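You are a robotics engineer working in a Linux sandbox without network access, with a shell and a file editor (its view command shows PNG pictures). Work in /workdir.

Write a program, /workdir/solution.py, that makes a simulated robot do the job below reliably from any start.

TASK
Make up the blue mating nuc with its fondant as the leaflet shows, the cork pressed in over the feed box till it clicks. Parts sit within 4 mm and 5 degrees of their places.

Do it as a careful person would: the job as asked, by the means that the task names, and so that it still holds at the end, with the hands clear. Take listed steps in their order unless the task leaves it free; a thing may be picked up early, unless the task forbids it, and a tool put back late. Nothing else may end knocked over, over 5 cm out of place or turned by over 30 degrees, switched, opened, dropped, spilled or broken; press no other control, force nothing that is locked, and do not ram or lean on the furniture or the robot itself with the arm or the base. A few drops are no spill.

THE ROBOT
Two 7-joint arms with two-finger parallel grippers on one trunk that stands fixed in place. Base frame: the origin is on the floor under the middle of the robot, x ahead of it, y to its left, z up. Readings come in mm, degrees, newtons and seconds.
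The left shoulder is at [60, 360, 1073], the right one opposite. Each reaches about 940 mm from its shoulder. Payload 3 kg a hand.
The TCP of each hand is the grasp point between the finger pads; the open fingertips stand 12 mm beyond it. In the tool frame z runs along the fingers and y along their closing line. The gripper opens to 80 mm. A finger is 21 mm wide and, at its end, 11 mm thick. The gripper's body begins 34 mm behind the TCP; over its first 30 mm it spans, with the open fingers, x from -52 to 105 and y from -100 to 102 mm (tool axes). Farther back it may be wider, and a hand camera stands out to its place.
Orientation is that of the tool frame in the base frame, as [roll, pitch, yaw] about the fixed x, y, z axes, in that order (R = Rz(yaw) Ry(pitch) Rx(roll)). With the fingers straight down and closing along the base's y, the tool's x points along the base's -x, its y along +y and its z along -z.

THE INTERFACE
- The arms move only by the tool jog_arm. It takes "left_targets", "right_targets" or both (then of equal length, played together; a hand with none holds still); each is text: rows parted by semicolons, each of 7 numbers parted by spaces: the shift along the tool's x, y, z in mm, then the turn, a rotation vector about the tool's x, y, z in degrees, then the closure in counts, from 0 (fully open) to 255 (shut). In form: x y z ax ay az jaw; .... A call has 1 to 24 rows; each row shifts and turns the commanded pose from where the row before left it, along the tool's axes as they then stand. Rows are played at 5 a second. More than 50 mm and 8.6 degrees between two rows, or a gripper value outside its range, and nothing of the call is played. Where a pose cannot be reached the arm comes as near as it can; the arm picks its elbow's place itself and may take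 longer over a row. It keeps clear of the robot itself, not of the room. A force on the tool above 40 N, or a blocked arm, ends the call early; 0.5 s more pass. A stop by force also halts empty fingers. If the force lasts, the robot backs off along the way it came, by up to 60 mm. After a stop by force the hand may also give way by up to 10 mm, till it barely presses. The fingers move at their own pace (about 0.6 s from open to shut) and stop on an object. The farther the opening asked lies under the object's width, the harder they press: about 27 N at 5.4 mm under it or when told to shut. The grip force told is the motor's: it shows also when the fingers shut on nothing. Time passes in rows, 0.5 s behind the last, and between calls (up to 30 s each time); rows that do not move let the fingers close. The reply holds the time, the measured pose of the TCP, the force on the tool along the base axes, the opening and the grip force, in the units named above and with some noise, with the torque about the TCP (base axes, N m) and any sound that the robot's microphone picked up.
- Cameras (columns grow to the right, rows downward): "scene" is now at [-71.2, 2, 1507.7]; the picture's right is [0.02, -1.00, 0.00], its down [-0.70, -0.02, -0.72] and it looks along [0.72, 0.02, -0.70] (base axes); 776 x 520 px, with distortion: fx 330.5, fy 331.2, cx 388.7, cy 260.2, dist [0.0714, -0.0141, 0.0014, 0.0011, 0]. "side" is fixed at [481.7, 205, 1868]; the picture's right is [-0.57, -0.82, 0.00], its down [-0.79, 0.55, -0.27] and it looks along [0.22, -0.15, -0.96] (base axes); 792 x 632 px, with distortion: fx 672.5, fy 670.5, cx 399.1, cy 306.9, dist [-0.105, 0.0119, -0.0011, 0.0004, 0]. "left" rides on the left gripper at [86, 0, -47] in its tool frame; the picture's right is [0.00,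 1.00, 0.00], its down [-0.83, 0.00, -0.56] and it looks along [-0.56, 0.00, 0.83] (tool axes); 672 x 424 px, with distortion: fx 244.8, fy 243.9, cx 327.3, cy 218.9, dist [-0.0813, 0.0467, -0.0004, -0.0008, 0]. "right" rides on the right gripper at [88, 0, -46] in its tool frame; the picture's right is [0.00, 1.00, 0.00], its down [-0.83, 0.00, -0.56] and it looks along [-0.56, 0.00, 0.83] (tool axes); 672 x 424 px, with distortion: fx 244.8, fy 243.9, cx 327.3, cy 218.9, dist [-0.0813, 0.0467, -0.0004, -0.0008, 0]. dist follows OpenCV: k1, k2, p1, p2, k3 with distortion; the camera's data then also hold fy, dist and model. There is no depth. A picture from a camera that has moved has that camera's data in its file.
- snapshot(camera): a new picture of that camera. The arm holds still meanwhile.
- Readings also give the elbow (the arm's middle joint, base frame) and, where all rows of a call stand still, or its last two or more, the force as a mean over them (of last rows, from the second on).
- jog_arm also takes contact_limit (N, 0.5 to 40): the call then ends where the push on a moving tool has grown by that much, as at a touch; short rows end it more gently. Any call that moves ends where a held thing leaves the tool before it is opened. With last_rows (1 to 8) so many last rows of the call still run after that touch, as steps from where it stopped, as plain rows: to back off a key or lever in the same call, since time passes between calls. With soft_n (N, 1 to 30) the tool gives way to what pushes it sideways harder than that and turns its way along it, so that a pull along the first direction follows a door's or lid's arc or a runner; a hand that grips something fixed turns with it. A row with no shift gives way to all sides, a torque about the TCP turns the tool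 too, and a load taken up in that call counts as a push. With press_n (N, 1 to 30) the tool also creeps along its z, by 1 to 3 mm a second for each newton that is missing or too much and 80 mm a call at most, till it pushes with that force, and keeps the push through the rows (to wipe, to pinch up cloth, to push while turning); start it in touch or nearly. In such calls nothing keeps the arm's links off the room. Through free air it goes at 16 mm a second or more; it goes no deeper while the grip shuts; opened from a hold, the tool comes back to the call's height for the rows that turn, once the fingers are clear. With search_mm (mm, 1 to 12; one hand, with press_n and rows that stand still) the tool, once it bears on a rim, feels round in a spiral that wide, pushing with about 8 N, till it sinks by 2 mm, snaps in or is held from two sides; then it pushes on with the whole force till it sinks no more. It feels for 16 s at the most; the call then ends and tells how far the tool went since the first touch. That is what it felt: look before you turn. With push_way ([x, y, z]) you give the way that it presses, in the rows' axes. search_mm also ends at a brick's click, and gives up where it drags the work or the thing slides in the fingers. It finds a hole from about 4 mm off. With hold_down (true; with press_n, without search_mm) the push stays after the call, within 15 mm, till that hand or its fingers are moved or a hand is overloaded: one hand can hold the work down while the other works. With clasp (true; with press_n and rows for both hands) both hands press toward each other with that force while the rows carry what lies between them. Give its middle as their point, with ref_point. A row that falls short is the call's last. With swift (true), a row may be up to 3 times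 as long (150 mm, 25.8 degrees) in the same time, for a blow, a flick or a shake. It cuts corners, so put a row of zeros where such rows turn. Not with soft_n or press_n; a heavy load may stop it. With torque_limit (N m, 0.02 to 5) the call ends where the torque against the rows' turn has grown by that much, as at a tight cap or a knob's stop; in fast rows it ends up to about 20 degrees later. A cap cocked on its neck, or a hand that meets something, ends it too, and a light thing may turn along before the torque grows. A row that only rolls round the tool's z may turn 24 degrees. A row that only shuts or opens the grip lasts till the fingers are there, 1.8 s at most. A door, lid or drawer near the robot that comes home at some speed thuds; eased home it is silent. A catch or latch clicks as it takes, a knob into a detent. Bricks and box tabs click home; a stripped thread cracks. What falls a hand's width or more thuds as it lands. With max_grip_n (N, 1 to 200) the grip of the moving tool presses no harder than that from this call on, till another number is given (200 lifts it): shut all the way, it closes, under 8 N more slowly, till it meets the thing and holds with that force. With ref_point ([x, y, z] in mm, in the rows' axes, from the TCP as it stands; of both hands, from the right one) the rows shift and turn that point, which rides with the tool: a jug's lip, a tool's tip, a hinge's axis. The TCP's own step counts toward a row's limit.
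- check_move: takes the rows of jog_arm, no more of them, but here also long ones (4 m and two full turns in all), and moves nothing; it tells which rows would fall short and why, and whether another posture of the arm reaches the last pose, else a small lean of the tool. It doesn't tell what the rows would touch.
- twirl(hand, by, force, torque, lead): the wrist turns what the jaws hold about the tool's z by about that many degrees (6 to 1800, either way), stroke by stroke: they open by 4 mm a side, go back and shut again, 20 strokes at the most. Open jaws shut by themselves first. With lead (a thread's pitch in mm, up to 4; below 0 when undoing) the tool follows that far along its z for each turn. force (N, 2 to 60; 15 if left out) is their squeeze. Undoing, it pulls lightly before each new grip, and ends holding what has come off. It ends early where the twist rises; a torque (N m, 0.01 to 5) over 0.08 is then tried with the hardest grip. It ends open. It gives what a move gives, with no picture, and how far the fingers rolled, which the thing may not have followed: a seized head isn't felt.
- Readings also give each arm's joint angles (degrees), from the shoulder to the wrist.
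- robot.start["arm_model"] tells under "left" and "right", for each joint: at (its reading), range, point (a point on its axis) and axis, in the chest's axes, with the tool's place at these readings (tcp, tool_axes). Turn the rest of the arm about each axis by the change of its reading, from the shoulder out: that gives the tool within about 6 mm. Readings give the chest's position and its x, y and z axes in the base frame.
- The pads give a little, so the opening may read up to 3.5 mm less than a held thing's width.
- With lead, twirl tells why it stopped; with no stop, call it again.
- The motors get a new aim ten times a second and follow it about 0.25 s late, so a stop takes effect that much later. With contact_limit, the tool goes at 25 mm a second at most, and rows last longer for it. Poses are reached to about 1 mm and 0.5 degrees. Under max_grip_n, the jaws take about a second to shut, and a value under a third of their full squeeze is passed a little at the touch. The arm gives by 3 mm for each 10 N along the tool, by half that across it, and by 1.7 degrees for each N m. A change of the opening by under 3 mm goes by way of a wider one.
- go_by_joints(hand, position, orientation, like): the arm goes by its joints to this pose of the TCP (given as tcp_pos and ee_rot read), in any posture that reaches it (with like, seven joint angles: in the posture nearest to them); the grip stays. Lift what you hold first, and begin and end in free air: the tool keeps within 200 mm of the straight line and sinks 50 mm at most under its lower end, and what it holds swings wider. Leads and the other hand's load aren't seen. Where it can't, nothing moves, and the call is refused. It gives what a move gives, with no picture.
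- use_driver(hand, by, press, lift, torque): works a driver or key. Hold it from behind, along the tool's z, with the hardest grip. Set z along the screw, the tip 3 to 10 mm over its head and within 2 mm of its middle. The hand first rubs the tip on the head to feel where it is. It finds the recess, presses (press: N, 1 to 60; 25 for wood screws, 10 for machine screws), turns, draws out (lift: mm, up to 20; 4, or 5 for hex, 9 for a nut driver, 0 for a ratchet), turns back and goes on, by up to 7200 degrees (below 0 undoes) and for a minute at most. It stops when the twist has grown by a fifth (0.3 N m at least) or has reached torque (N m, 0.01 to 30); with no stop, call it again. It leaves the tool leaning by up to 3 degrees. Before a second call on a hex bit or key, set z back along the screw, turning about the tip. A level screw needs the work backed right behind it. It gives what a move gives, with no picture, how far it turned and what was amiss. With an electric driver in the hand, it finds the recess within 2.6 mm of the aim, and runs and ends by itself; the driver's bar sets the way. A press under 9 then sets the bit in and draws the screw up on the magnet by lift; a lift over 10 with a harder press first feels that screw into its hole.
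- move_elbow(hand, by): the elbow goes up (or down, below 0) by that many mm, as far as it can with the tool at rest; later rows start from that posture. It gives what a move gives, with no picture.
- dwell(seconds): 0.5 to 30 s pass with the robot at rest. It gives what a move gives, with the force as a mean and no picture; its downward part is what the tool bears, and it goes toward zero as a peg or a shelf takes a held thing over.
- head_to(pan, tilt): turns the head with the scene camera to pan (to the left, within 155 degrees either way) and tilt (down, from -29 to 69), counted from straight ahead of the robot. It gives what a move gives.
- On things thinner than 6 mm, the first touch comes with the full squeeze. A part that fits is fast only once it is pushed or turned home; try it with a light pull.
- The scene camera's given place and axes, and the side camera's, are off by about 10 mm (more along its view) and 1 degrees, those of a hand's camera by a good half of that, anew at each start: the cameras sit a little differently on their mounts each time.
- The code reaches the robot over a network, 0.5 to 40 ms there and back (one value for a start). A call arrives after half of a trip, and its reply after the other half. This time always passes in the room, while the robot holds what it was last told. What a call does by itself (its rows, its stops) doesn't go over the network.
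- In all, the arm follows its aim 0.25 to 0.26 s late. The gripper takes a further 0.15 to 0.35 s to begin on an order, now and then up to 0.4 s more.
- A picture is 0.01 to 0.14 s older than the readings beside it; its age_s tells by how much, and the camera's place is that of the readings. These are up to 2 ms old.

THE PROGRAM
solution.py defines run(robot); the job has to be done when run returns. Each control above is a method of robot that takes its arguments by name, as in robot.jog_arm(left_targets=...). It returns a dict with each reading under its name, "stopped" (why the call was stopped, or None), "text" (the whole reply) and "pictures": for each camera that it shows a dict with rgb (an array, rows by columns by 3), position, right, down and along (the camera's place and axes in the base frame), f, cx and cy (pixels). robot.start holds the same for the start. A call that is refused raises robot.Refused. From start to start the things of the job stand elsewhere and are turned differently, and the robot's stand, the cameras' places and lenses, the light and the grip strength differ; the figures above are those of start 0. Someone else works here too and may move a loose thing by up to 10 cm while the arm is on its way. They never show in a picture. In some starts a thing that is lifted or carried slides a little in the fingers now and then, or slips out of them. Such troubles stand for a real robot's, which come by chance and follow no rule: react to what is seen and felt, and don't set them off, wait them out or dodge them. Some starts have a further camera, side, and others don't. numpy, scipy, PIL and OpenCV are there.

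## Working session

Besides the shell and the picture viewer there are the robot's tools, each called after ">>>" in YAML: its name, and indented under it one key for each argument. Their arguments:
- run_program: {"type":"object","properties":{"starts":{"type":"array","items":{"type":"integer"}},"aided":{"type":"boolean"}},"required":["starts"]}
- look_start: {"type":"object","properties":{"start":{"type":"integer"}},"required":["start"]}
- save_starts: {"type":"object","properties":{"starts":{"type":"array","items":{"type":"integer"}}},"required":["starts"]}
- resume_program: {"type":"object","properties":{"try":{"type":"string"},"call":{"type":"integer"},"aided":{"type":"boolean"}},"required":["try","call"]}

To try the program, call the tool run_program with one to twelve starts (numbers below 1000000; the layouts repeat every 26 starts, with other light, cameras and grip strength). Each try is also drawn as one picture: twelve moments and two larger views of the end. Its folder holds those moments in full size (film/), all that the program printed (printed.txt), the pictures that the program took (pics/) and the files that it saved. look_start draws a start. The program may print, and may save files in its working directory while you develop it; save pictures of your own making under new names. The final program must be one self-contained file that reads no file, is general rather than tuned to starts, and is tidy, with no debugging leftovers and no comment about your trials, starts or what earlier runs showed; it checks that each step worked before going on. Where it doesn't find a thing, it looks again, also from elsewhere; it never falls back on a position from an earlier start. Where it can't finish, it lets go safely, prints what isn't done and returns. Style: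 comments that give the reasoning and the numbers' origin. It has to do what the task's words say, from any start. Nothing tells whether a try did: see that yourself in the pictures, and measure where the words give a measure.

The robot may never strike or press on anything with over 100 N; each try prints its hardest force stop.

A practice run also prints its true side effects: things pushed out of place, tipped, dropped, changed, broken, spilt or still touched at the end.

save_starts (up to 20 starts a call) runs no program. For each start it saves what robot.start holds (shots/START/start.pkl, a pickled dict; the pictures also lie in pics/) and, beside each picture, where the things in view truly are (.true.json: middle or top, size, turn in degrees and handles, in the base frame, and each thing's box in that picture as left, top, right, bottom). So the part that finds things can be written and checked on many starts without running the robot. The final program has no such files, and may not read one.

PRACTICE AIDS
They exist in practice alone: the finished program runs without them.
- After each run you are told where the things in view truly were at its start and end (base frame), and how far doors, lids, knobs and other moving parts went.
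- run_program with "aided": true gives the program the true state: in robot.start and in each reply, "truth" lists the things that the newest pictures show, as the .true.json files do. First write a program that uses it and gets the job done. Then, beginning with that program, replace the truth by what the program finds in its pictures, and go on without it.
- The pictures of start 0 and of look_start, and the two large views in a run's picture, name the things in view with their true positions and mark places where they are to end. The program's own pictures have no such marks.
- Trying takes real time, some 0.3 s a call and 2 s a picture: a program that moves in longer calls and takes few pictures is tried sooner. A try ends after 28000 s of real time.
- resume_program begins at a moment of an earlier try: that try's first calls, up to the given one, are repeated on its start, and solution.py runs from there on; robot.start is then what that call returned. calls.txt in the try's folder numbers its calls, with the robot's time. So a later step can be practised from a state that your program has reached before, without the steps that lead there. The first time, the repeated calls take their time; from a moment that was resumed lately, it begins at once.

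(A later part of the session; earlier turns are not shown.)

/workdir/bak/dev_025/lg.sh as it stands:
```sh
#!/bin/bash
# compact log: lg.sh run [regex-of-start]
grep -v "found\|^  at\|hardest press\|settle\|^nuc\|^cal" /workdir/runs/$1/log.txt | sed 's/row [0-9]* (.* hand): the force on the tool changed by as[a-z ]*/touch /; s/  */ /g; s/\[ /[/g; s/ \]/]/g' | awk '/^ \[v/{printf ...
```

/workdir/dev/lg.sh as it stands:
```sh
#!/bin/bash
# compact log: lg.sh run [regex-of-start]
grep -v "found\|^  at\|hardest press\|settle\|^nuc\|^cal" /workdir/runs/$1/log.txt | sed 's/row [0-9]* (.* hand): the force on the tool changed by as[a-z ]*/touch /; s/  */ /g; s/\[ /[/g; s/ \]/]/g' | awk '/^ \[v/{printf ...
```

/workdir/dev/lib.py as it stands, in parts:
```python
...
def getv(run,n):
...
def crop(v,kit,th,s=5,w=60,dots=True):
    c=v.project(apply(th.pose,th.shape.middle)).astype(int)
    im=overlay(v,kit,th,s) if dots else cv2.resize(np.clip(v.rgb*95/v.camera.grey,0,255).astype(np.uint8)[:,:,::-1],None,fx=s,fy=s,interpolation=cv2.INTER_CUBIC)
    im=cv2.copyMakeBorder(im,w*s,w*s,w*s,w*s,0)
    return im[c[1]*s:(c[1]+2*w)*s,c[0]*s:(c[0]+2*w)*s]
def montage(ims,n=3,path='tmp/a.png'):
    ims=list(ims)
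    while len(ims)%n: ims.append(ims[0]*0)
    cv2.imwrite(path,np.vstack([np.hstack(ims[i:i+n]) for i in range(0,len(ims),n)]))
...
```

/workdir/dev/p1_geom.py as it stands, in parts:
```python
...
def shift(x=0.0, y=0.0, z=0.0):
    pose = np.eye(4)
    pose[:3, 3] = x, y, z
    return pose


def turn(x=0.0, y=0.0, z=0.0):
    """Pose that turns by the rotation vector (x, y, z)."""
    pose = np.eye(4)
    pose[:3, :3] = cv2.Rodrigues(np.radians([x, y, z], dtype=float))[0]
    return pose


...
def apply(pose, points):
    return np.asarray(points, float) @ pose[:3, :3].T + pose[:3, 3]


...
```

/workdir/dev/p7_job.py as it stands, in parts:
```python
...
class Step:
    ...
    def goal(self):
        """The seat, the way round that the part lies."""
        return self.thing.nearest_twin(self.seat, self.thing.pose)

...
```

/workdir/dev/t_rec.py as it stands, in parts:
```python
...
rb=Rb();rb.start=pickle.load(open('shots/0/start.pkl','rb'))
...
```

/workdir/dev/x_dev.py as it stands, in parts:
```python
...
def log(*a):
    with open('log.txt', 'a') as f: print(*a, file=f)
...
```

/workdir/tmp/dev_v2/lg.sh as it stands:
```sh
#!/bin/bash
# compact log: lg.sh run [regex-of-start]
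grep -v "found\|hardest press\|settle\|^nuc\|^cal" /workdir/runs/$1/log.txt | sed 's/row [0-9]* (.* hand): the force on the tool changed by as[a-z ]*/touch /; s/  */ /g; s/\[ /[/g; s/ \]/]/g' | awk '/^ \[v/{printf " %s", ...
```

```bash
cd /workdir; cat > dev/lg2.sh <<'E'
#!/bin/bash
bash /workdir/dev/lg.sh $1 | grep -v "see \|fits\|down\|shifted\|elbow\|heard: \(thud\|snap\)" | sed 's/array//g; s/(\[/[/g; s/\])/]/g; s/\([0-9]\)\.[0-9]* /\1 /g; s/\([0-9]\)\.[0-9]*,/\1/g; s/\([0-9]\)\.[0-9]*\]/\1]/g; s/hand out of reach, approached as far as the arm can/OOR/; s/ goal.*//' | cut -c1-${2:-120}
E
for s in 151 155; do echo; echo "== $s"; bash dev/lg2.sh 033_start$s ; done
```

```text
== 151
 [v1]
STEP comb frame t 81.6
 plan left [661 291 856 0 0 -166] open 28 price 2 [v2]
 grip 19 20 35 [-0 -0 0]
DROPPED comb frame [672 680 889]
TROUBLE comb frame scripted drop t 109 [v4]
 fallen ([710 637 752], [-100 , -0 0]) 0.91
 fallen ([708 636 751], [100 , 0 0]) 0.86
 plan left [629 634 762 -0 45 -147] open 26 price 11 [v6]
 HEARD 166 ['left OOR: row 4 (row 4: joint 6 at its end (1 is at the shoulder); short by 4 mm and 0 degrees)'] None 
 HEARD 167 ['left OOR: row 2 (row 2: joint 6 at its end (1 is at the shoulder); short by 6 mm and 0 degrees)'] None
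 HEARD 167 ['left OOR: row 1 (row 1: joint 6 at its end (1 is at the shoulder); short by 19 mm and 0 degrees)'] None
 HEARD 168 ['left OOR: row 1 (row 1: joint 6 at its end (1 is at the shoulder); short by 40 mm and 1 degrees)'] None
 HEARD 169 ['left OOR: row 1 (row 1: joint 6 at its end (1 is at the shoulder); short by 37 mm and 1 degrees)'] None
 HEARD 170 ['left OOR: row 1 (row 1: joint 6 at its end (1 is at the shoulder); short by 32 mm and 1 degrees)'] None
 HEARD 170 ['left OOR: row 1 (row 1: joint 6 at its end (1 is at the shoulder); short by 32 mm and 1 degrees)'] None
 HEARD 171 ['left OOR: row 1 (row 1: joint 6 at its end (1 is at the shoulder); short by 28 mm and 1 degrees)'] None
TROUBLE comb frame the arm does not get there t 171.4
 fallen ([711 637 751], [100 , 1 , 0]) 0.92
 fallen ([708 636 750], [100 , 0 0]) 0.87
TROUBLE comb frame no hand gets at the comb frame t 205.7
 fallen ([711 637 751], [100 , 0 0]) 0.92
 fallen ([708 636 750], [100 , 0 0]) 0.86
 plan left [629 634 761 -0 45 -147] open 26 price 11 [v12] [v13]
 HEARD 273 ['left OOR: row 1 (row 1: joint 6 at its end (1 is at the shoulder); short by 4 mm and 0 degrees)'] None
 HEARD 273 ['left OOR: row 1 (row 1: joint 6 at its end (1 is at the shoulder); short by 18 mm and 0 degrees)'] None
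 HEARD 274 ['left OOR: row 1 (row 1: joint 6 at its end (1 is at the shoulder); short by 37 mm and 1 degrees)'] None
 HEARD 275 ['left OOR: row 1 (row 1: joint 6 at its end (1 is at the shoulder); short by 35 mm and 1 degrees)'] None
 HEARD 276 ['left OOR: row 1 (row 1: joint 6 at its end (1 is at the shoulder); short by 33 mm and 1 degrees)'] None
 HEARD 276 ['left OOR: row 1 (row 1: joint 6 at its end (1 is at the shoulder); short by 30 mm and 1 degrees)'] None
 HEARD 277 ['left OOR: row 1 (row 1: joint 6 at its end (1 is at the shoulder); short by 27 mm and 1 degrees)'] None
TROUBLE comb frame the arm does not get there t 277.4
 fallen ([711 , 637 751], [-100 , -0 0]) 0.93
 fallen ([708 636 750], [-100 , -0 0]) 0.87
 plan left [629 634 762 -0 45 -147] open 26 price 11 [v16]
 HEARD 330 ['left OOR: row 4 (row 4: joint 6 at its end (1 is at the shoulder); short by 3 mm and 0 degrees)'] None 
 HEARD 331 ['left OOR: row 2 (row 2: joint 6 at its end (1 is at the shoulder); short by 5 mm and 0 degrees)'] None
 HEARD 332 ['left OOR: row 1 (row 1: joint 6 at its end (1 is at the shoulder); short by 40 mm and 1 degrees)'] None
 HEARD 332 ['left OOR: row 1 (row 1: joint 6 at its end (1 is at the shoulder); short by 38 mm and 1 degrees)'] None
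 HEARD 333 ['left OOR: row 1 (row 1: joint 6 at its end (1 is at the shoulder); short by 34 mm and 1 degrees)'] None
 HEARD 334 ['left OOR: row 1 (row 1: joint 6 at its end (1 is at the shoulder); short by 32 mm and 1 degrees)'] None
 HEARD 334 ['left OOR: row 1 (row 1: joint 6 at its end (1 is at the shoulder); short by 30 mm and 1 degrees)'] None
 HEARD 335 ['left OOR: row 1 (row 1: joint 6 at its end (1 is at the shoulder); short by 27 mm and 1 degrees)'] None
TROUBLE comb frame the arm does not get there t 335 [v18]
 fallen ([711 638 750], [100 , 1 0]) 0.93
 untwist 367 [2 -13 -2 129 -1 64 1]
 fallen ([708 636 750], [100 , 0 0]) 0.86
TROUBLE comb frame no hand gets at the comb frame t 379 [v20]
 fallen ([710 638 751], [-100 , -0 0]) 0.92
 fallen ([708 636 751], [-100 , -0 0]) 0.85
 plan left [629 635 762 -0 45 -147] open 26 price 11 [v22] [v23]
 HEARD 444 ['left OOR: row 1 (row 1: joint 6 at its end (1 is at the shoulder); short by 7 mm and 0 degrees)'] None
 HEARD 445 ['left OOR: row 1 (row 1: joint 6 at its end (1 is at the shoulder); short by 20 mm and 0 degrees)'] None
 HEARD 445 ['left OOR: row 1 (row 1: joint 6 at its end (1 is at the shoulder); short by 20 mm and 0 degrees)'] None
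 HEARD 446 ['left OOR: row 1 (row 1: joint 6 at its end (1 is at the shoulder); short by 39 mm and 1 degrees)'] None
 HEARD 447 ['left OOR: row 1 (row 1: joint 6 at its end (1 is at the shoulder); short by 36 mm and 1 degrees)'] None
 HEARD 448 ['left OOR: row 1 (row 1: joint 6 at its end (1 is at the shoulder); short by 32 mm and 1 degrees)'] None
 HEARD 448 ['left OOR: row 1 (row 1: joint 6 at its end (1 is at the shoulder); short by 31 mm and 1 degrees)'] None
TROUBLE comb frame the arm does not get there t 448.7
 fallen ([710 637 751], [-100 , -0 0]) 0.94
 fallen ([708 636 750], [100 , 0 0]) 0.87
 plan left [629 635 762 -0 45 -147] open 26 price 11 [v26]
 HEARD 503 ['left OOR: row 4 (row 4: joint 6 at its end (1 is at the shoulder); short by 7 mm and 0 degrees)'] None 
 HEARD 504 ['left OOR: row 2 (row 2: joint 6 at its end (1 is at the shoulder); short by 4 mm and 0 degrees)'] None
 HEARD 505 ['left OOR: row 1 (row 1: joint 6 at its end (1 is at the shoulder); short by 19 mm and 0 degrees)'] None
 HEARD 505 ['left OOR: row 1 (row 1: joint 6 at its end (1 is at the shoulder); short by 41 mm and 1 degrees)'] None
 HEARD 506 ['left OOR: row 1 (row 1: joint 6 at its end (1 is at the shoulder); short by 35 mm and 1 degrees)'] None
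 HEARD 507 ['left OOR: row 1 (row 1: joint 6 at its end (1 is at the shoulder); short by 33 mm and 1 degrees)'] None
 HEARD 508 ['left OOR: row 1 (row 1: joint 6 at its end (1 is at the shoulder); short by 30 mm and 1 degrees)'] None
 HEARD 508 ['left OOR: row 1 (row 1: joint 6 at its end (1 is at the shoulder); short by 29 mm and 1 degrees)'] None
TROUBLE comb frame the arm does not get there t 508.8
GAVE UP comb frame the arm does not get there
STEP comb frame t 508.8
 plan left [630 423 856 0 0 13] open 28 price 2 [v28]
 grip 19 20 36 [-0 0 0]
DROPPED comb frame [673 579 887]
TROUBLE comb frame scripted drop t 537 [v30]
 fallen ([692 546 759], [-99 , -5 12]) 0.94
 untwist 572 [2 -13 -2 129 -0 64 0]
 fallen ([690 541 763], [-95 -0 28]) 0.85
TROUBLE comb frame no hand gets at the comb frame t 584 [v32]
 fallen ([692 546 760], [-99 , -6 12]) 0.96
 fallen ([691 541 752], [-100 , 1 2]) 0.62
TROUBLE comb frame no hand gets at the comb frame t 631 [v34]
 fallen ([692 546 760], [99 , 5 12]) 0.92
 fallen ([690 541 763], [-95 -0 28]) 0.84
TROUBLE comb frame no hand gets at the comb frame t 679.0
 fallen ([692 547 759], [-98 -6 13]) 0.94
 fallen ([690 541 763], [95 0 , 28]) 0.85
TROUBLE comb frame no hand gets at the comb frame t 737.4
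 fallen ([692 547 759], [98 6 13]) 0.98
 fallen ([690 541 763], [95 0 28]) 0.81
TROUBLE comb frame no hand gets at the comb frame t 782 [v40]
 fallen ([692 546 760], [99 , 5 12]) 0.95
 untwist 827 [2 -13 -2 129 -1 64 0]
 fallen ([690 541 762], [95 0 28]) 0.82
TROUBLE comb frame no hand gets at the comb frame t 839 [v42]
 fallen ([692 546 760], [-99 , -6 , 12]) 0.94
 fallen ([691 , 541 763], [95 0 28]) 0.85
TROUBLE comb frame no hand gets at the comb frame t 886.5
GAVE UP comb frame no hand gets at the comb frame
STEP inner cover t 886.5
 plan right [831 -350 759 -0 -5 -0] open 26 price 4 [v44]
 grip 9 10 36 [-0 0 -0]
 held [0 0 -1 0 -0 -0] 0.72
 STOP right touch [642 -65 878]
 placed [-0 0 0 -0 -0 -0] 0 [v47]
STEP cork t 926.5
 plan right [607 -304 759 0 0 100] open 49 price 0 [v48]
 grip 32 33 35 [-0 0 -0]
DROPPED cork [590 -350 913]
TROUBLE cork scripted drop t 952 [v50]
 fallen ([740 , -350 , 748], [29 -6 95]) 0.81
 fallen ([738 -350 748], [-0 -0 -100]) 0.88
TROUBLE cork no hand gets at the cork t 981 [v52]
 fallen ([737 -345 748], [-14 3 98]) 0.79
 fallen ([738 -350 748], [-1 0 -100]) 0.84
TROUBLE cork no hand gets at the cork t 1024.3
 fallen ([736 -346 746], [-15 3 98]) 0.87
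 fallen ([739 , -350 748], [0 -0 , -100]) 0.88
TROUBLE cork no hand gets at the cork t 1069 [v56]
 fallen ([736 -346 747], [-17 -1 98]) 0.84
 untwist 1115 [3 -13 -3 128 -1 64 1]
 fallen ([739 -350 748], [-2 -0 -100]) 0.89
TROUBLE cork no hand gets at the cork t 1128 [v58]
 fallen ([739 -349 745], [15 , 3 98]) 0.87
 fallen ([738 -350 749], [-0 0 -100]) 0.88
TROUBLE cork no hand gets at the cork t 1174 [v60]
 fallen ([736 -344 747], [8 1 99]) 0.81
 fallen ([739 -350 748], [1 0 -100]) 0.89
TROUBLE cork no hand gets at the cork t 1219.4
 fallen ([739 -347 753], [45 -9 , 88]) 0.77
 fallen ([738 -350 748], [-3 , 0 -100]) 0.9
TROUBLE cork no hand gets at the cork t 1269.9
GAVE UP cork no hand gets at the cork
STEP inner cover t 1269.9
 unsure 0.0
 placed [-0 1 0 -0 0 -1] 0 [v64]
 slide right [0 -1 1] [610 55 877 0 0 -4]
 STOP right touch [609 55 877]
 placed [-0 0 0 -0 -0 -1] 0 [v65]
 slide right [0 -0 1] [609 55 877 -0 0 -4]
 STOP right touch [609 55 876]
 placed [0 0 0 -0 -0 -1] 0 [v66]
 slide right [-0 -0 1] [609 55 877 -0 0 -5]
 STOP right touch [609 54 876]
 placed [0 0 0 -0 -0 -1] 0 [v67]
 slide right [-0 -0 1] [609 55 877 -0 0 -4]
 STOP right touch [608 54 877]
 placed [0 1 0 -0 -0 -1] 0 [v68]
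STEP roof t 1356.0
 plan left [840 293 790 0 0 -90] open 36 price 4 [v69]
 grip 19 20 36 [-0 2 -0]
 HEARD 1384 ['left OOR: row 16 (row 16: the arm is stretched; short by 2 mm and 4 degrees)'] None
 HEARD 1385 ['left OOR: row 1 (row 1: the arm is stretched; short by 2 mm and 7 degrees)'] None
 short [111 61 -76 -62 -19 98] [11 63 -25 21 15 112 -26]
DROPPED roof [838 371 951]
TROUBLE roof scripted drop t 1399.0
 HEARD 1401 ['left OOR: row 7 (row 7: the arm is stretched; short by 6 mm and 8 degrees)'] None
 HEARD 1402 ['left OOR: row 1 (row 1: the arm is stretched; short by 7 mm and 7 degrees)'] None
 short [10 -81 176 -78 7 93] [-6 70 -18 24 52 118 51]
 fallen ([846 237 782], [-11 -0 99]) 0.65
 fallen ([841 237 781], [-9 0 99]) 0.78
 plan left [842 239 802 -0 -5 -91] open 36 price 5 [v73] [v74]
 grip 19 20 36 [0 0 -0]
 held [0 0 -0 0 0 0] 0.84
 STOP left touch [650 50 905]
 placed [-0 0 -0 -0 -0 -1] 0 [v76]

== 155
 [v1]
STEP comb frame t 41.2
 plan left [618 276 856 0 0 -2] open 28 price 2 [v2]
 grip 19 20 23 [0 0 0]
DROPPED comb frame [727 518 887]
TROUBLE comb frame scripted drop t 84 [v4]
 fallen ([680 558 750], [100 , -0 -0]) 0.93
 fallen ([680 558 750], [100 , -0 0]) 0.9
TROUBLE comb frame no hand gets at the comb frame t 115.2
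 fallen ([680 558 749], [100 , -0 -0]) 0.93
 fallen ([680 558 750], [-100 , 0 -0]) 0.89
TROUBLE comb frame no hand gets at the comb frame t 155 [v8]
 fallen ([679 558 749], [100 , -0 -1]) 0.93
 untwist 190 [2 -13 -2 129 -0 64 0]
 fallen ([679 558 750], [100 , -0 0]) 0.9
TROUBLE comb frame no hand gets at the comb frame t 202 [v10]
 fallen ([680 558 749], [-100 , 0 -0]) 0.94
 fallen ([680 558 750], [-100 , 0 0]) 0.91
TROUBLE comb frame no hand gets at the comb frame t 240.5
 fallen ([680 558 749], [100 , -0 -0]) 0.94
 fallen ([680 , 558 750], [-100 , 0 -0]) 0.9
TROUBLE comb frame no hand gets at the comb frame t 283.5
 fallen ([680 558 749], [-100 , 0 -0]) 0.92
 fallen ([679 558 750], [100 , -0 0]) 0.88
TROUBLE comb frame no hand gets at the comb frame t 325 [v16]
 fallen ([679 558 749], [100 , -0 -0]) 0.91
 untwist 361 [0 -13 -0 129 0 64 -0]
 fallen ([680 , 558 750], [100 , -0 0]) 0.9
TROUBLE comb frame no hand gets at the comb frame t 373.6
GAVE UP comb frame no hand gets at the comb frame
STEP comb frame t 373.6
 plan left [620 321 856 0 0 -3] open 28 price 2 [v18]
 grip 19 20 23 [0 0 -0]
NO DROP comb frame
 held [0 -0 -0 0 -0 0] 0.83
 STOP left touch [631 66 856]
 placed [-0 -0 -0 0 0 0] 0 [v21]
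STEP inner cover t 432.6
 plan right [766 -144 759 0 0 97] open 26 price 2 [v22]
 grip 9 10 23 [-0 0 1]
 held [-0 -0 0 -0 -0 0] 0.88
 STOP right touch [561 119 879]
 placed [1 -0 0 -0 -0 0] 0 [v25]
STEP cork t 463.2
TROUBLE cork no hand gets at the cork t 463 [v26]
TROUBLE cork no hand gets at the cork t 483 [v27]
TROUBLE cork no hand gets at the cork t 490 [v28]
 fallen ([686 -151 751], [5 0 99]) 0.98
 fallen ([686 -150 748], [-3 , -0 100]) 0.98
TROUBLE cork no hand gets at the cork t 516.6
 fallen ([687 -150 751], [-7 1 99]) 0.98
 fallen ([686 -150 749], [2 -0 100]) 0.95
 plan right [687 -151 758 1 -4 122] open 49 price 3 [v32] [v33]
 grip 33 33 24 [-0 0 -0]
DROPPED cork [705 -185 917]
TROUBLE cork scripted drop t 604.6
 fallen ([913 -187 , 750], [0 -0 , -100]) 0.92
 fallen ([913 -187 750], [-0 -0 -100]) 0.94
 plan right [907 -188 758 -0 -29 9] open 47 price 13 [v36] [v37]
 HEARD 657 ['the right forearm leant on something, up to 45 N'] None
 STOP right row 11 (right hand): the arm was blocked (forearm on someth [911 -183 774]
TROUBLE cork the fingers met something t 657.1
 HEARD 660 ['the right forearm leant on something, up to 6 N'] None
 fallen ([913 -187 750], [-2 -0 -100]) 0.93
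 fallen ([913 -186 749], [0 -0 -100]) 0.95
TROUBLE cork no hand gets at the cork t 693.3
 fallen ([913 -187 750], [-1 -0 -100]) 0.94
 fallen ([913 -187 750], [0 0 , -100]) 0.95
 plan right [908 -189 758 0 -30 23] open 47 price 14 [v42] [v43]
 grip 32 31 23 [0 0 -0]
 taker left [600 8 1065 -69 -31 -17] price 0.0
 held [-0 -0 0 0 0 -0] 0 [v44]
 taker left [599 9 1065 -70 -31 -17] price 0.1
 grip 32 33 23 [0 0 0]
 held [0 -0 -0 -0 0 0] 0.73
 placed [-0 -0 -0 0 -0 0] 0 [v46]
 STOP left touch [635 -26 891]
 pressed -1 [-6 4 18] 1
 placed [-0 -0 -1 -0 -0 0] 0 [v47]
STEP inner cover t 828.5
 placed [0 -0 -0 0 0 -0] 0 [v48]
STEP roof t 828.5
 plan left [820 313 790 0 0 -89] open 36 price 0 [v49]
 grip 19 20 24 [0 -0 1]
 HEARD 856 ['left OOR: row 16 (row 16: the arm is stretched; short by 1 mm and 3 degrees)'] None
 HEARD 856 ['left OOR: row 1 (row 1: the arm is stretched; short by 2 mm and 7 degrees)'] None
 short [115 41 -75 -62 -19 98] [7 60 -12 25 4 110 -24]
DROPPED roof [820 392 948]
TROUBLE roof scripted drop t 867.8
 HEARD 869 ['left OOR: row 5 (row 5: the arm is stretched; short by 2 mm and 3 degrees)'] None
 HEARD 870 ['left OOR: row 1 (row 1: the arm is stretched; short by 7 mm and 8 degrees)'] None
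 short [11 -98 183 -76 7 90] [-10 70 -9 25 44 115 53]
 fallen ([850 269 , 768], [-0 -0 100]) 0.8
 fallen ([850 268 768], [-0 0 100]) 0.86
 plan left [849 269 789 -0 -5 -78] open 36 price 5 [v53] [v54]
 grip 20 20 24 [-0 0 0]
 held [0 0 -0 -0 0 0] 0.82
 STOP left touch [631 45 900]
 placed [-1 0 -0 0 0 -0] 0 [v56]
```

```bash
cd /workdir; for s in 157 161; do echo; echo "== $s"; bash dev/lg2.sh 033_start$s | grep -v "^ fallen\|untwist\|no hand gets" | uniq | awk '/STEP inner/{s=1} /STEP roof|STEP cork/{s=0} !s'; done
```

```text
== 157
 [v1]
STEP comb frame t 42.3
 plan left [640 313 856 0 0 7] open 28 price 2 [v2]
 grip 19 20 27 [0 0 0]
 HEARD 82 ['left OOR: row 1 (row 1: joint 7 at its end (1 is at the shoulder); short by 4 mm and 2 degrees)'] None
 short [-1 117 -79 2 -6 6] [-3 71 -78 58 88 131 118]
 HEARD 85 ['left OOR: row 5 (row 5: joint 7 at its end (1 is at the shoulder); short by 31 mm and 2 degrees)'] None
 short [-25 115 -80 0 -1 1] [2 69 -80 72 88 131 118]
 HEARD 88 ['left OOR: row 5 (row 5: joint 7 at its end (1 is at the shoulder); short by 34 mm and 1 degrees)'] None
 short [-29 113 -79 -0 -0 0] [3 68 -79 73 88 130 118]
TROUBLE comb frame the arm does not get there t 90.6
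 held [-0 0 -0 -0 -0 -0] 0.82
 STOP left touch [640 313 855]
 plan left [640 313 856 0 0 7] open 28 price 2 [v6]
 grip 19 20 27 [0 0 -0]
 held [0 0 -0 0 0 -0] 0.96
 STOP left touch [638 -6 856]
 placed [0 -1 -0 0 0 -0] 0 [v9]
STEP comb frame t 170.7
 plan left [646 268 856 0 0 -172] open 36 price 3 [v10]
 grip 19 20 26 [0 -0 -0]
DROPPED comb frame [728 519 886]
TROUBLE comb frame scripted drop t 200 [v12]
STEP cork t 615.4
 plan right [608 -236 759 0 -5 5] open 49 price 0 [v34]
 grip 32 33 27 [-0 0 -0]
DROPPED cork [687 -411 920]
TROUBLE cork scripted drop t 643 [v36]
 plan right [561 -492 757 -0 -0 -82] open 49 price 0 [v38] [v39]
 grip 32 33 27 [-0 0 -0]
 held [0 -0 2 -0 -0 -0] 0.58
 placed [0 -0 0 -0 0 -0] 0 [v41]
 STOP right touch [630 -64 891]
 pressed -1 [-4 -3 15] 1
 placed [0 0 -0 -0 0 -0] 0 [v42]
STEP roof t 727.4
 plan left [857 365 792 5 -5 -75] open 36 price 6 [v44]
 grip 20 20 27 [1 -0 1]
DROPPED roof [837 449 948]
TROUBLE roof scripted drop t 757 [v46]
 plan left [871 304 792 4 -5 -75] open 36 price 9 [v48] [v49]
 grip 20 20 27 [0 -1 1]
 held [-0 -0 0 0 -0 -0] 0.91
 STOP left touch [641 7 904]
 placed [0 0 -0 0 -0 -0] 0 [v51]

== 161
 [v1]
STEP comb frame t 43.2
 plan left [666 276 856 0 0 -5] open 28 price 2 [v2]
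 grip 19 20 34 [1 0 1]
DROPPED comb frame [537 499 890]
TROUBLE comb frame scripted drop t 84 [v4]
 plan left [551 582 762 0 45 89] open 26 price 11 [v6] [v7]
 grip 8 10 35 [-0 0 0]
 taker right [626 -19 1038 -52 -5 147] price 0.0
 held [-1 0 0 -0 -0 0] 0 [v8]
 taker right [626 -19 1038 -51 -5 147] price 0.0
 grip 19 20 35 [-0 -1 -0]
 HEARD 170 ['left OOR: row 2 (row 2: joint 5, 6 at its end (1 is at the shoulder); short by 5 mm and 4 degrees)'] No
 short [-44 -104 -127 -26 12 99] [-72 19 93 112 -162 -32 0]
 HEARD 172 ['left OOR: row 1 (row 1: joint 5, 6 at its end (1 is at the shoulder); short by 28 mm and 0 degrees)'] N
 held [-0 0 0 0 -0 -0] 0.93
 STOP right touch [639 -81 866]
 held [-0 0 0 -0 -0 -0] 0.9
 placed [-0 -0 -0 0 0 -0] 0 [v11]
STEP comb frame t 212.4
 plan left [661 230 856 0 0 -5] open 28 price 6 [v12]
 grip 19 20 35 [0 0 0]
DROPPED comb frame [638 600 890]
TROUBLE comb frame scripted drop t 239 [v14]
 plan left [659 656 783 13 42 109] open 26 price 11 [v16] [v17]
 grip 8 10 35 [0 0 0]
 taker right [625 -19 1034 -46 -14 143] price 3.8
 held [-0 0 0 -0 -0 -0] 0 [v18]
 taker right [625 -21 1032 -46 -14 143] price 3.8
 grip 19 20 35 [0 -1 -0]
 HEARD 327 ['left OOR: row 3 (row 3: joint 5, 6 at its end (1 is at the shoulder); short by 23 mm and 1 degrees)'] N
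 HEARD 328 ['left OOR: row 3 (row 3: joint 5, 6 at its end (1 is at the shoulder); short by 11 mm and 2 degrees)'] N
 short [-489 -45 -14 -42 -7 75] [-43 17 59 107 -162 -32 9]
 HEARD 330 ['left OOR: row 1 (row 1: joint 5, 6 at its end (1 is at the shoulder); short by 14 mm and 0 degrees)'] N
 held [-0 0 0 0 -0 0] 0.95
 placed [-0 0 -0 -0 0 -0] 0 [v20]
STEP cork t 392.5
 plan right [738 -419 758 0 15 -15] open 49 price 2 [v25]
 grip 32 33 34 [-0 0 0]
DROPPED cork [754 -594 925]
TROUBLE cork scripted drop t 418.8
 plan right [752 -452 755 0 45 72] open 47 price 8 [v29]
 HEARD 463 ['the right forearm leant on something, up to 26 N'] None [v30]
 HEARD 464 ['the right forearm leant on something, up to 38 N'] None
 STOP right row 4 (right hand): the arm was blocked [757 -455 795]
TROUBLE cork the fingers met something t 464.4
 HEARD 468 ['the right forearm leant on something, up to 4 N'] None
 plan right [755 -462 750 0 -0 161] open 47 price 7 [v33] [v34]
 grip 32 31 35 [4 2 10]
 HEARD 526 ['right OOR: row 18 (row 18: the arm is stretched; short by 6 mm and 3 degrees)'] None
 short [-5 -87 -178 32 30 -20] [22 35 -27 98 59 123 -32]
 taker left [602 4 1064 -63 -63 -45] price 0.0
 held [0 -0 -0 0 -0 0] 0 [v35]
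 taker left [599 5 1063 -63 -63 -45] price 0.2
 grip 32 33 34 [0 -0 1]
 held [0 -0 0 0 -0 -0] 0.69
 STOP left touch [641 -130 883]
 held [0 -0 0 0 -0 -0] 0.71
 placed [-1 1 -0 0 -0 -0] 0 [v38]
 STOP left touch [642 -127 891]
 pressed -1 [-4 4 16] 1
 placed [-1 -0 -1 0 -0 -0] 0 [v39]
STEP roof t 649.7
 plan left [839 196 792 0 -10 -91] open 36 price 7 [v45]
TROUBLE roof the roof is not where it was t 656 [v47]
 plan left [824 300 796 -0 -45 -92] open 36 price 14 [v51] [v52]
 grip 19 20 34 [-0 0 0]
 taker right [604 -25 1086 -18 -36 96] price 3.0
 held [0 0 -0 0 0 0] 0 [v53]
 taker right [604 -26 1086 -18 -36 95] price 3.0
 grip 19 20 35 [1 0 0]
NO DROP roof
 held [0 -0 -0 -0 0 0] 0.73
 STOP right touch [639 -71 932]
 held [-0 -0 -0 -0 0 -0] 0.82
 STOP right touch [637 -73 921]
 held [-0 0 -0 0 -4 0] 0.86
 STOP right touch [638 -73 920]
 held [0 -0 -1 -0 -9 -0] 0.78
 STOP right touch [637 -71 922]
 held [6 -0 -1 0 -13 -0] 0.62
 STOP right touch [639 -63 907]
 placed [6 -0 0 0 0 -1] 0 [v59]
```

```bash
cd /workdir; bash dev/lg.sh 033_start161 | sed -n '/STEP roof/,$p' | sed 's/array//g' | cut -c1-150; grep "found roof" runs/033_start161/log.txt | tail -5
```

```text
STEP roof t 649.7
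 plan left [839.1 196.2 792.8 0. -10. -91.6] open 36 price 7.7 [v45]
 see roof [-0.6 -0.2 -0.1] 1.0 [v46]
 see roof [-4. -2.5 1.] 0.09
TROUBLE roof the roof is not where it was t 656.4 [v47]
TROUBLE roof no hand gets at the roof t 665.6 [v48]
TROUBLE roof no hand gets at the roof t 673.5 [v49]
 fallen (([822.5, 248.2, 768.6]), ([0.1, -0.4, 100.])) 0.78
 fallen (([822.1, 247.7, 769.1]), ([-0.1, 0. , 100.])) 0.8
 fits [0 0 0 0] [v50]
 plan left [824.5 300. 796.7 -0. -45. -92.6] open 36.0 price 14.6 [v51] [v52]
 grip 19.3 20.0 34.9 [-0.4, 0.2, 0.3]
 taker right [604.7 -25.2 1086.4 -18.8 -36.3 96.] price 3.0
 held [0.9 0.1 -0.7 0.1 0. 0.3] 0.82 [v53]
 taker right [604.5 -26.6 1086.2 -18.9 -36.5 95.5] price 3.0
 grip 19.6 20 35.3 [1.1, 0.2, 0.5]
NO DROP roof
 elbow [160. -31. -132. 109. -12. 44. -62.]
 elbow [160. -31. -131. 109. -12. 44. -62.]
 held [0.3 -0.2 -0.3 -0.4 0.1 0.1] 0.73
 see nuc [0.3 -1.7 -1.4] 0.74 [v54]
 STOP right touch [639.4 -71.3 932.] goal [637. -71. 929.4] [0.6, -0.1, 0.1]
 held [-0.2 -0.3 -0.7 -0.3 0.1 -0.2] 0.82
 see nuc [0.1 -0.9 -1.] 0.89 [v55]
 STOP right touch [637.7 -73.1 921.2] goal [637.8 -72.2 915.] [0.0, -1.3, 0.4]
 held [-0.4 0.6 -0.3 0. -4.7 0.1] 0.86
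 see nuc [0.1 -0.8 -0.9] 0.78 [v56]
 STOP right touch [638.4 -73.2 920.8] goal [639.2 -73. 914.3] [0.1, -1.8, 0.4]
 held [0.3 -0.3 -1. -0.2 -9.3 -0.3] 0.78
 see nuc [0.1 -0.9 -0.9] 0.88 [v57]
 STOP right touch [637.3 -71.2 922.1] goal [637.2 -70.4 914.4] [0.1, -1.0, 1.3]
 held [6.3 -0. -1.1 0. -13.2 -0.4] 0.62
 see nuc [0.1 -1.2 -1.1] 0.88 [v58]
 STOP right touch [639.2 -63.4 907.5] goal [639.3 -64.3 900.8] [0.2, -1.2, 2.2]
 down 0.0 [-0.6 1.5 4.8] [0.2, -1.2, 2.2] 19.6
 fits [57 41 27 24]
 placed [6.1 -0.7 0.9 0.8 0.4 -1.4] 0.58 [v59]
 untwist 843.3 [2. -13. -2. 128. -0. 64. 0.]
  found roof [839.2 194.2  88.4] 0.79
  found roof [839.1 194.1  88.4] 0.75
  found roof [822.1 247.8  87.5] 0.91
  found roof [822.3 248.1  87.5] 0.75
  found roof [822.4 248.1  87.5] 0.76
```

View /workdir/runs/033_start161/film.png

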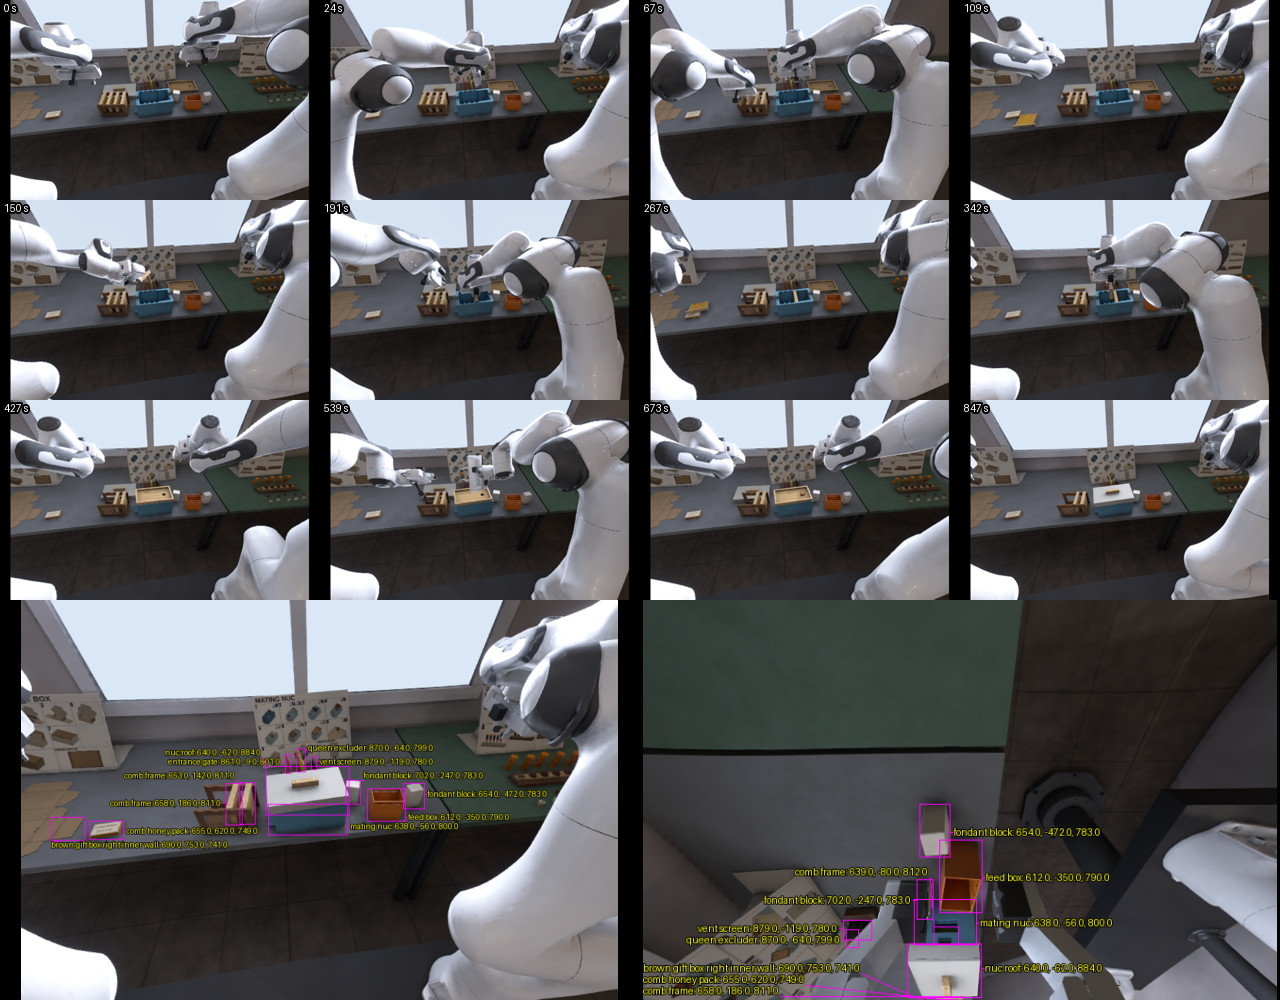

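```bash
cd /workdir; bash dev/lg.sh 033_start161 | sed -n '/STEP inner/,/STEP roof/p' | grep -v "fallen\|elbow\|fits\|HEARD" | sed 's/array//g' | cut -c1-130 | tail -32; export OMP_NUM_THREADS=1; python3 - <<'E'
exec(open('dev/lib.py').read())
ims=[]
for n in (54,56,58):
    V,kit,th=getv('033_start161',n); ims.append(crop(V[1],kit,th,2,130))
montage(ims,3)
E
```

```text
 plan right [755.3 -462.5 750.9 0.7 -0.5 161.7] open 47.875552267539256 price 7.0 [v33] [v34]
 grip 32.5 31.875552267539256 35.5 [4.5, 2.1, 10.6]
 short [-5.8 -87.8 -178. 32.6 30.9 -20.] [22.3, 35.1, -27.0, 98.6, 59.8, 123.5, -32.1]
 taker left [602.1 4.7 1064.5 -63.6 -63.6 -45.] price 0.0
 held [0.3 -0. -0.2 0. -0. 0.] 0.78 [v35]
 taker left [599.9 5.4 1063.2 -63.7 -63.4 -45.1] price 0.2
 grip 32.7 33 34.5 [0.0, -0.5, 1.4]
 held [0.2 -0.1 0.3 0. -0. -0.] 0.69
 see inner cover [-6.7 -2.1 2.1] 0.77 [v36]
 STOP left touch [641.1 -130.1 883.6] goal [640.3 -126.5 880.2] [0.3, -0.8, 0.7]
 held [0.1 -0.1 0.3 0. -0. -0.] 0.71
 see inner cover [-2.6 0. 0.] 0.83 [v37]
 down 0.0 [-0. -0.2 -1.1] [-0.4, 0.8, 2.2] 32.7
 placed [-1.2 1. -0.5 0.2 -0. -0.] 0.62 [v38]
 STOP left touch [642. -127.3 891.2] goal [642.6 -127.6 889.6] [0.3, 0.5, -0.3]
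 pressed -1.3 [-4.4, 4.6, 16.4] 1
 placed [-1.3 -0.8 -1.2 0.2 -0.1 -0.] 0.86 [v39]
STEP inner cover t 594.0
 placed [-8.9 -1.3 0.1 0.1 -0. 1.9] 0.97 [v40]
 slide left [9. 1. -1.9] [594.3 -62.1 877. -0. -0.1 4.4]
 STOP left touch [593.2 -61.6 877.1] goal [593.8 -61.3 871.7] [-0.1, 0.1, 0.3]
 placed [-8.6 -1.2 0.1 0.2 0. 1.9] 0.96 [v41]
 slide left [8.6 0.8 -1.9] [594.4 -62.4 877. 0. -0.2 4.5]
 STOP left touch [594.9 -63.6 877.1] goal [594. -62.4 870.4] [0.4, 0.1, 0.9]
 placed [-8.5 -0.9 0.1 0.1 0.1 2.] 0.94 [v42]
 slide left [8.5 0.5 -2.] [594.8 -62.6 877.1 0.1 -0.1 4.5]
 STOP left touch [596. -62.4 877.1] goal [595.9 -62.3 871.6] [-0.2, 0.9, 0.1]
 placed [-8.4 -0.9 0. 0.1 0.1 2.] 0.91 [v43]
 slide left [8.4 0.6 -2.] [594.7 -62.7 876.9 0.1 -0.1 4.5]
 STOP left touch [595.5 -62. 877.] goal [594.9 -62.3 874.4] [0.0, -0.2, 0.0]
 placed [-8.4 -0.6 0. 0.1 0.1 2.] 0.91 [v44]
STEP roof t 649.7
```

View /workdir/tmp/a.png

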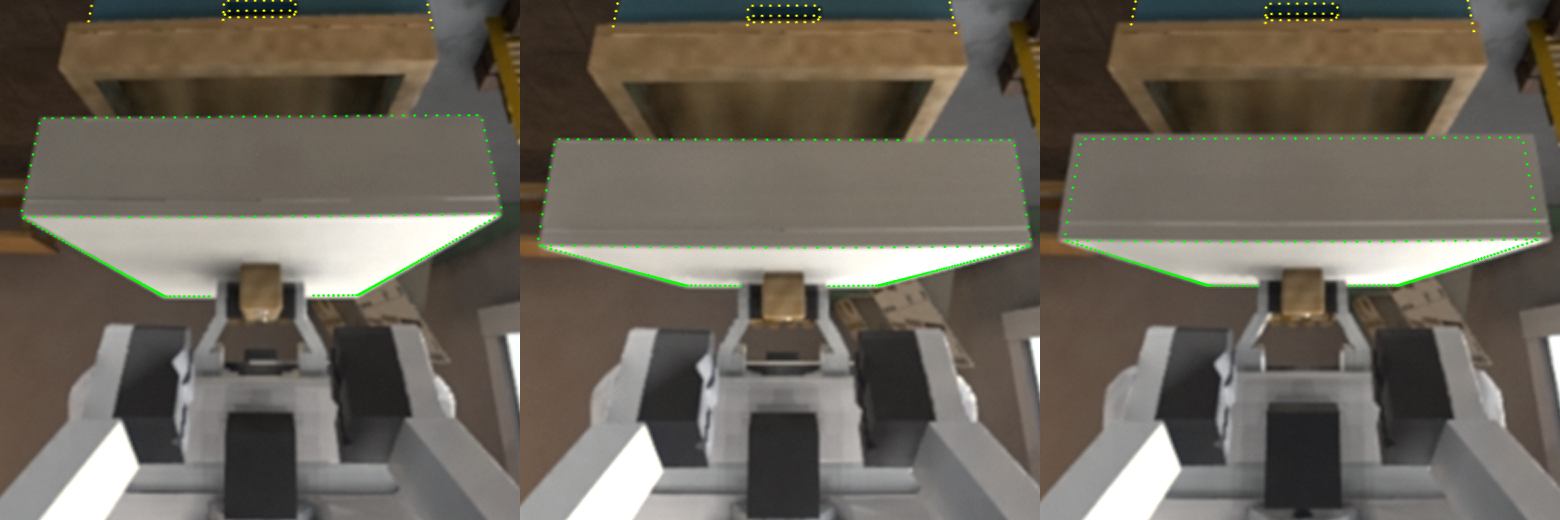

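```bash
cd /workdir; for f in runs/0{18,20,21,24,25,32,33}_*/log.txt; do awk -v f=$(basename $(dirname $f)) '/^STEP/{s=$2$3} s=="innercover" && /^ placed/{p=$0; if(sl){print f, "  ", last, "->", $0; sl=0} last=$0} s=="innercover" && /^ slide/{sl=1}' $f; done | sed 's/placed//g; s/  */ /g' | cut -c1-120 | head -40; grep -h -A30 "STEP inner" runs/033_start161/log.txt | grep -m1 "placed"; grep -n "46[2-8]\.[0-9] s" runs/033_start161/calls.txt
```

```text
018_start117 [ 1.1 0.7 -0.2 0.2 0.1 -0.3] 0.95 -> [ 2.4 -1.3 0.1 0.1 0. -0.4] 0.97
018_start117 [ 2.4 -1.3 0.1 0.1 0. -0.4] 0.97 -> [ 2.2 -2.4 0.2 0. 0. -0.3] 0.96
018_start117 [ 2.2 -2.4 0.2 0. 0. -0.3] 0.96 -> [ 1.6 -1.5 0.2 0. 0.1 -0.4] 0.97
018_start117 [ 1.6 -1.5 0.2 0. 0.1 -0.4] 0.97 -> [ 1.9 -0.9 0.2 0. 0.1 -0.3] 0.94
020_start121 [-0.2 -0.7 0.2 0. 0.1 -0.5] 0.96 -> [-0.4 -0.7 0.2 0. 0. -0.6] 0.99
020_start121 [-0.4 -0.7 0.2 0. 0. -0.6] 0.99 -> [-0.2 -0.3 0.1 -0. -0. -0.5] 0.98
020_start125 [-1.1 1. -0. -0.2 0. 0.3] 0.94 -> [-1.1 2.1 0.1 -0.2 -0.1 0.1] 0.94
020_start125 [-1.1 2.1 0.1 -0.2 -0.1 0.1] 0.94 -> [-1.3 1.9 0.2 -0.1 -0.1 0.1] 0.94
020_start125 [-1.3 1.9 0.2 -0.1 -0.1 0.1] 0.94 -> [-1.1 2. 0. -0.1 -0.1 0.2] 0.96
020_start125 [-1.1 2. 0. -0.1 -0.1 0.2] 0.96 -> [-1.2 2.5 0. -0.1 -0. 0.2] 0.98
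021_start137 [ 1.2 -1.7 -0.1 -0.2 -0. 0.1] 0.89 -> [ 0.3 0.1 0.1 -0.1 -0. 0.1] 0.93
021_start140 [-2. 0.6 -0.1 0. 0. -0.2] 0.9 -> [-1.2 0.2 0.3 -0.1 -0.1 -0.2] 0.85
024_start139 [ 0.2 -0.4 -0. 0.1 0.1 0.7] 0.94 -> [0.3 0.2 0. 0. 0. 0.6] 0.97
024_start143 [-1.1 0.2 0.2 -0.2 -0. -0.5] 0.93 -> [-1.6 1.4 0.1 -0.1 -0. -0.6] 0.96
024_start143 [-1.6 1.4 0.1 -0.1 -0. -0.6] 0.96 -> [-1.2 1.1 0.1 0.1 0. -0.5] 0.99
024_start143 [-1.2 1.1 0.1 0.1 0. -0.5] 0.99 -> [-0.5 0.8 0.4 -0. -0.1 -0.5] 0.96
024_start143 [-0.5 0.8 0.4 -0. -0.1 -0.5] 0.96 -> [-0.3 0.5 0.1 0. -0. -0.4] 0.98
024_start143 [-0.9 1.5 0.4 0.1 0.1 -0.3] 0.97 -> [-0.5 0.8 0.3 0. -0.1 -0.3] 0.95
024_start144 [-1. 1.4 -0.1 0.1 0. 0.1] 0.91 -> [-1. 1.3 0.1 -0. -0. 0.2] 0.95
024_start156 [-1.7 -0.2 0. -0.1 0. -0.4] 0.92 -> [-1. 0.8 0.3 -0. -0.1 -0.4] 0.98
024_start156 [-1. 0.8 0.3 -0. -0.1 -0.4] 0.98 -> [-1.1 0.8 0.3 -0.1 -0.1 -0.3] 0.96
024_start156 [-1.1 0.8 0.3 -0.1 -0.1 -0.3] 0.96 -> [-0.8 0.4 0.3 -0.1 -0.2 -0.3] 0.96
024_start162 [ 2.5 0.8 -0.1 -0.2 -0.1 0.1] 0.97 -> [ 0.5 1.1 0.1 0.1 -0.1 0.1] 0.97
025_start153 [-0.1 0.7 -0.1 -0.4 0.1 -0.5] 0.87 -> [ 1. -0.1 0.1 -0.1 -0.1 -0.5] 0.9
025_start153 [ 1. -0.1 0.1 -0.1 -0.1 -0.5] 0.9 -> [ 0.5 0.2 0. -0.1 -0.1 -0.5] 0.87
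025_start153 [ 1.2 1. -0.5 -0.5 0.1 -0.5] 0.92 -> [ 0.5 0.5 0. -0. -0.1 -0.5] 0.92
025_start159 [ 0.6 -0.6 -0.2 -0.3 0. 0.5] 0.94 -> [ 0. -0.4 0.2 -0.1 -0.1 0.5] 0.98
032_start151 [ 0.7 -0.9 0. -0.1 0.1 -1.2] 0.98 -> [ 0.4 -0.3 0.1 -0. -0. -1.1] 0.97
032_start151 [ 0.4 -0.3 0.1 -0. -0. -1.1] 0.97 -> [ 0.4 -0.2 0.2 -0.1 -0.1 -1.1] 0.96
032_start151 [ 0.4 -0.2 0.2 -0.1 -0.1 -1.1] 0.96 -> [ 0.4 -0.5 0.1 -0.1 -0.1 -1.1] 0.95
032_start151 [ 0.4 -0.5 0.1 -0.1 -0.1 -1.1] 0.95 -> [ 0.4 -0.5 0.1 -0.1 0.1 -1. ] 0.95
032_start155 [ 0.9 2. -0.3 -0.3 -0.1 0.1] 0.93 -> [ 0.8 0.9 0.3 -0.1 -0.1 0.1] 0.96
033_start151 [-0.1 1.1 0.2 -0. 0.1 -1.8] 0.98 -> [-0. 0.7 0.4 -0.1 -0.1 -1.8] 0.91
033_start151 [-0. 0.7 0.4 -0.1 -0.1 -1.8] 0.91 -> [ 0.1 0.3 0.2 -0.2 -0.1 -1.9] 0.9
033_start151 [ 0.1 0.3 0.2 -0.2 -0.1 -1.9] 0.9 -> [ 0.3 0.5 0.2 -0.1 -0. -1.7] 0.96
033_start151 [ 0.3 0.5 0.2 -0.1 -0. -1.7] 0.96 -> [ 0.3 1.1 0.2 -0.1 -0.1 -1.7] 0.88
033_start161 [-8.9 -1.3 0.1 0.1 -0. 1.9] 0.97 -> [-8.6 -1.2 0.1 0.2 0. 1.9] 0.96
033_start161 [-8.6 -1.2 0.1 0.2 0. 1.9] 0.96 -> [-8.5 -0.9 0.1 0.1 0.1 2. ] 0.94
033_start161 [-8.5 -0.9 0.1 0.1 0.1 2. ] 0.94 -> [-8.4 -0.9 0. 0.1 0.1 2. ] 0.91
033_start161 [-8.4 -0.9 0. 0.1 0.1 2. ] 0.91 -> [-8.4 -0.6 0. 0.1 0.1 2. ] 0.91
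 placed [-0.7  0.4  0.3  0.1 -0.1 -0.2] 0.9
213:213 463.1 s jog_arm
214:214 463.1 s snapshot
215:215 464.4 s jog_arm
216:216 468.0 s jog_arm
217:217 468.0 s snapshot
```

```bash
cd /workdir; export OMP_NUM_THREADS=1; grep -B3 "forearm leant on something, up to [24][65]" runs/033_start161/log.txt runs/033_start155/log.txt | grep "  at " | cut -c1-170; cat > tmp/d5.py <<'E'
exec(open('dev/t_rec.py').read().split("for k,(run")[0])
np.set_printoptions(suppress=True,precision=2)
M=rb.start['arm_model']
def fk(side,q):
    m=M[side]; T=np.eye(4); out=[]
    for at,p,a,v in zip(m['at'],m['point'],m['axis'],q):
        out.append((apply(T,p)+[0,0,1073],T[:3,:3]@a)); T=T@shift(*p)@turn(*np.array(a)*(v-at))@shift(*-np.array(p))
    return out,apply(T,m['tcp'])+[0,0,1073]
print({k:np.round(v,2).tolist() for k,v in M['right'].items() if k in('axis','at')})
for f in ('161','155'):
    L=open(f'runs/033_start{f}/log.txt').read().split('forearm leant')[0]; l=[x for x in L.split('\n') if x.startswith('  at right')][-1]
    q=[float(x) for x in re.findall(r'\[(.*?)\]',l)[1].split()]; o,t=fk('right',q); print(l,'\n tcp',t,'elbow',o[3][0],'wrist',o[4][0],'j5',o[4][1],'j6',o[5][1])
E
python3 tmp/d5.py
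```

```text
runs/033_start161/log.txt-  at right 461.1 [ 752. -453.  913.    0.   45.   73.] [ 38.  64. -56.  75.   5.  72. -77.]
runs/033_start155/log.txt-  at right 652.4 [ 907. -188.  915.   -0.  -30.    9.] [ 40.  72. -55.  57.  65.  44. -21.]
{'at': [19.96, -11.26, 6.47, 126.86, 1.41, 64.34, 25.69], 'axis': [[0.0, 0.0, 1.0], [-0.34, 0.94, 0.0], [-0.18, -0.07, 0.98], [-0.44, 0.9, -0.02], [0.81, 0.39, -0.43], [-0.43, 0.9, 0.0], [0.0, 0.0, -1.0]]}
  at right 461.1 [ 752. -453.  913.    0.   45.   73.] [ 38.  64. -56.  75.   5.  72. -77.] 
 tcp [ 756.31 -456.22  913.37] elbow [ 341.87 -226.65 1170.03] wrist [ 714.64 -303.15 1072.83] j5 [ 0.86 -0.34 -0.37] j6 [-0.01  0.72 -0.69]
  at right 652.4 [ 907. -188.  915.   -0.  -30.    9.] [ 40.  72. -55.  57.  65.  44. -21.] 
 tcp [ 909.9  -185.07  923.91] elbow [ 344.88 -209.26 1125.61] wrist [ 731.19 -181.41 1060.43] j5 [ 0.95 -0.1  -0.29] j6 [0.15 0.97 0.17]
```

```bash
cd /workdir; ls runs/033_start161/film | head -20; python3 -c "
import cv2,glob,numpy as np
F=sorted(glob.glob('runs/033_start161/film/*'));ims=[cv2.imread(f) for f in F if 'side' not in f]
print([i.shape for i in ims][:3]);cv2.imwrite('tmp/a.png',np.hstack([ims[0],ims[9]]))"
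```

```text
00_0s.png
01_24s.png
02_67s.png
03_109s.png
04_150s.png
05_191s.png
06_267s.png
07_342s.png
08_427s.png
09_539s.png
10_673s.png
11_847s.png
[(400, 640, 3), (400, 640, 3), (400, 640, 3)]
```

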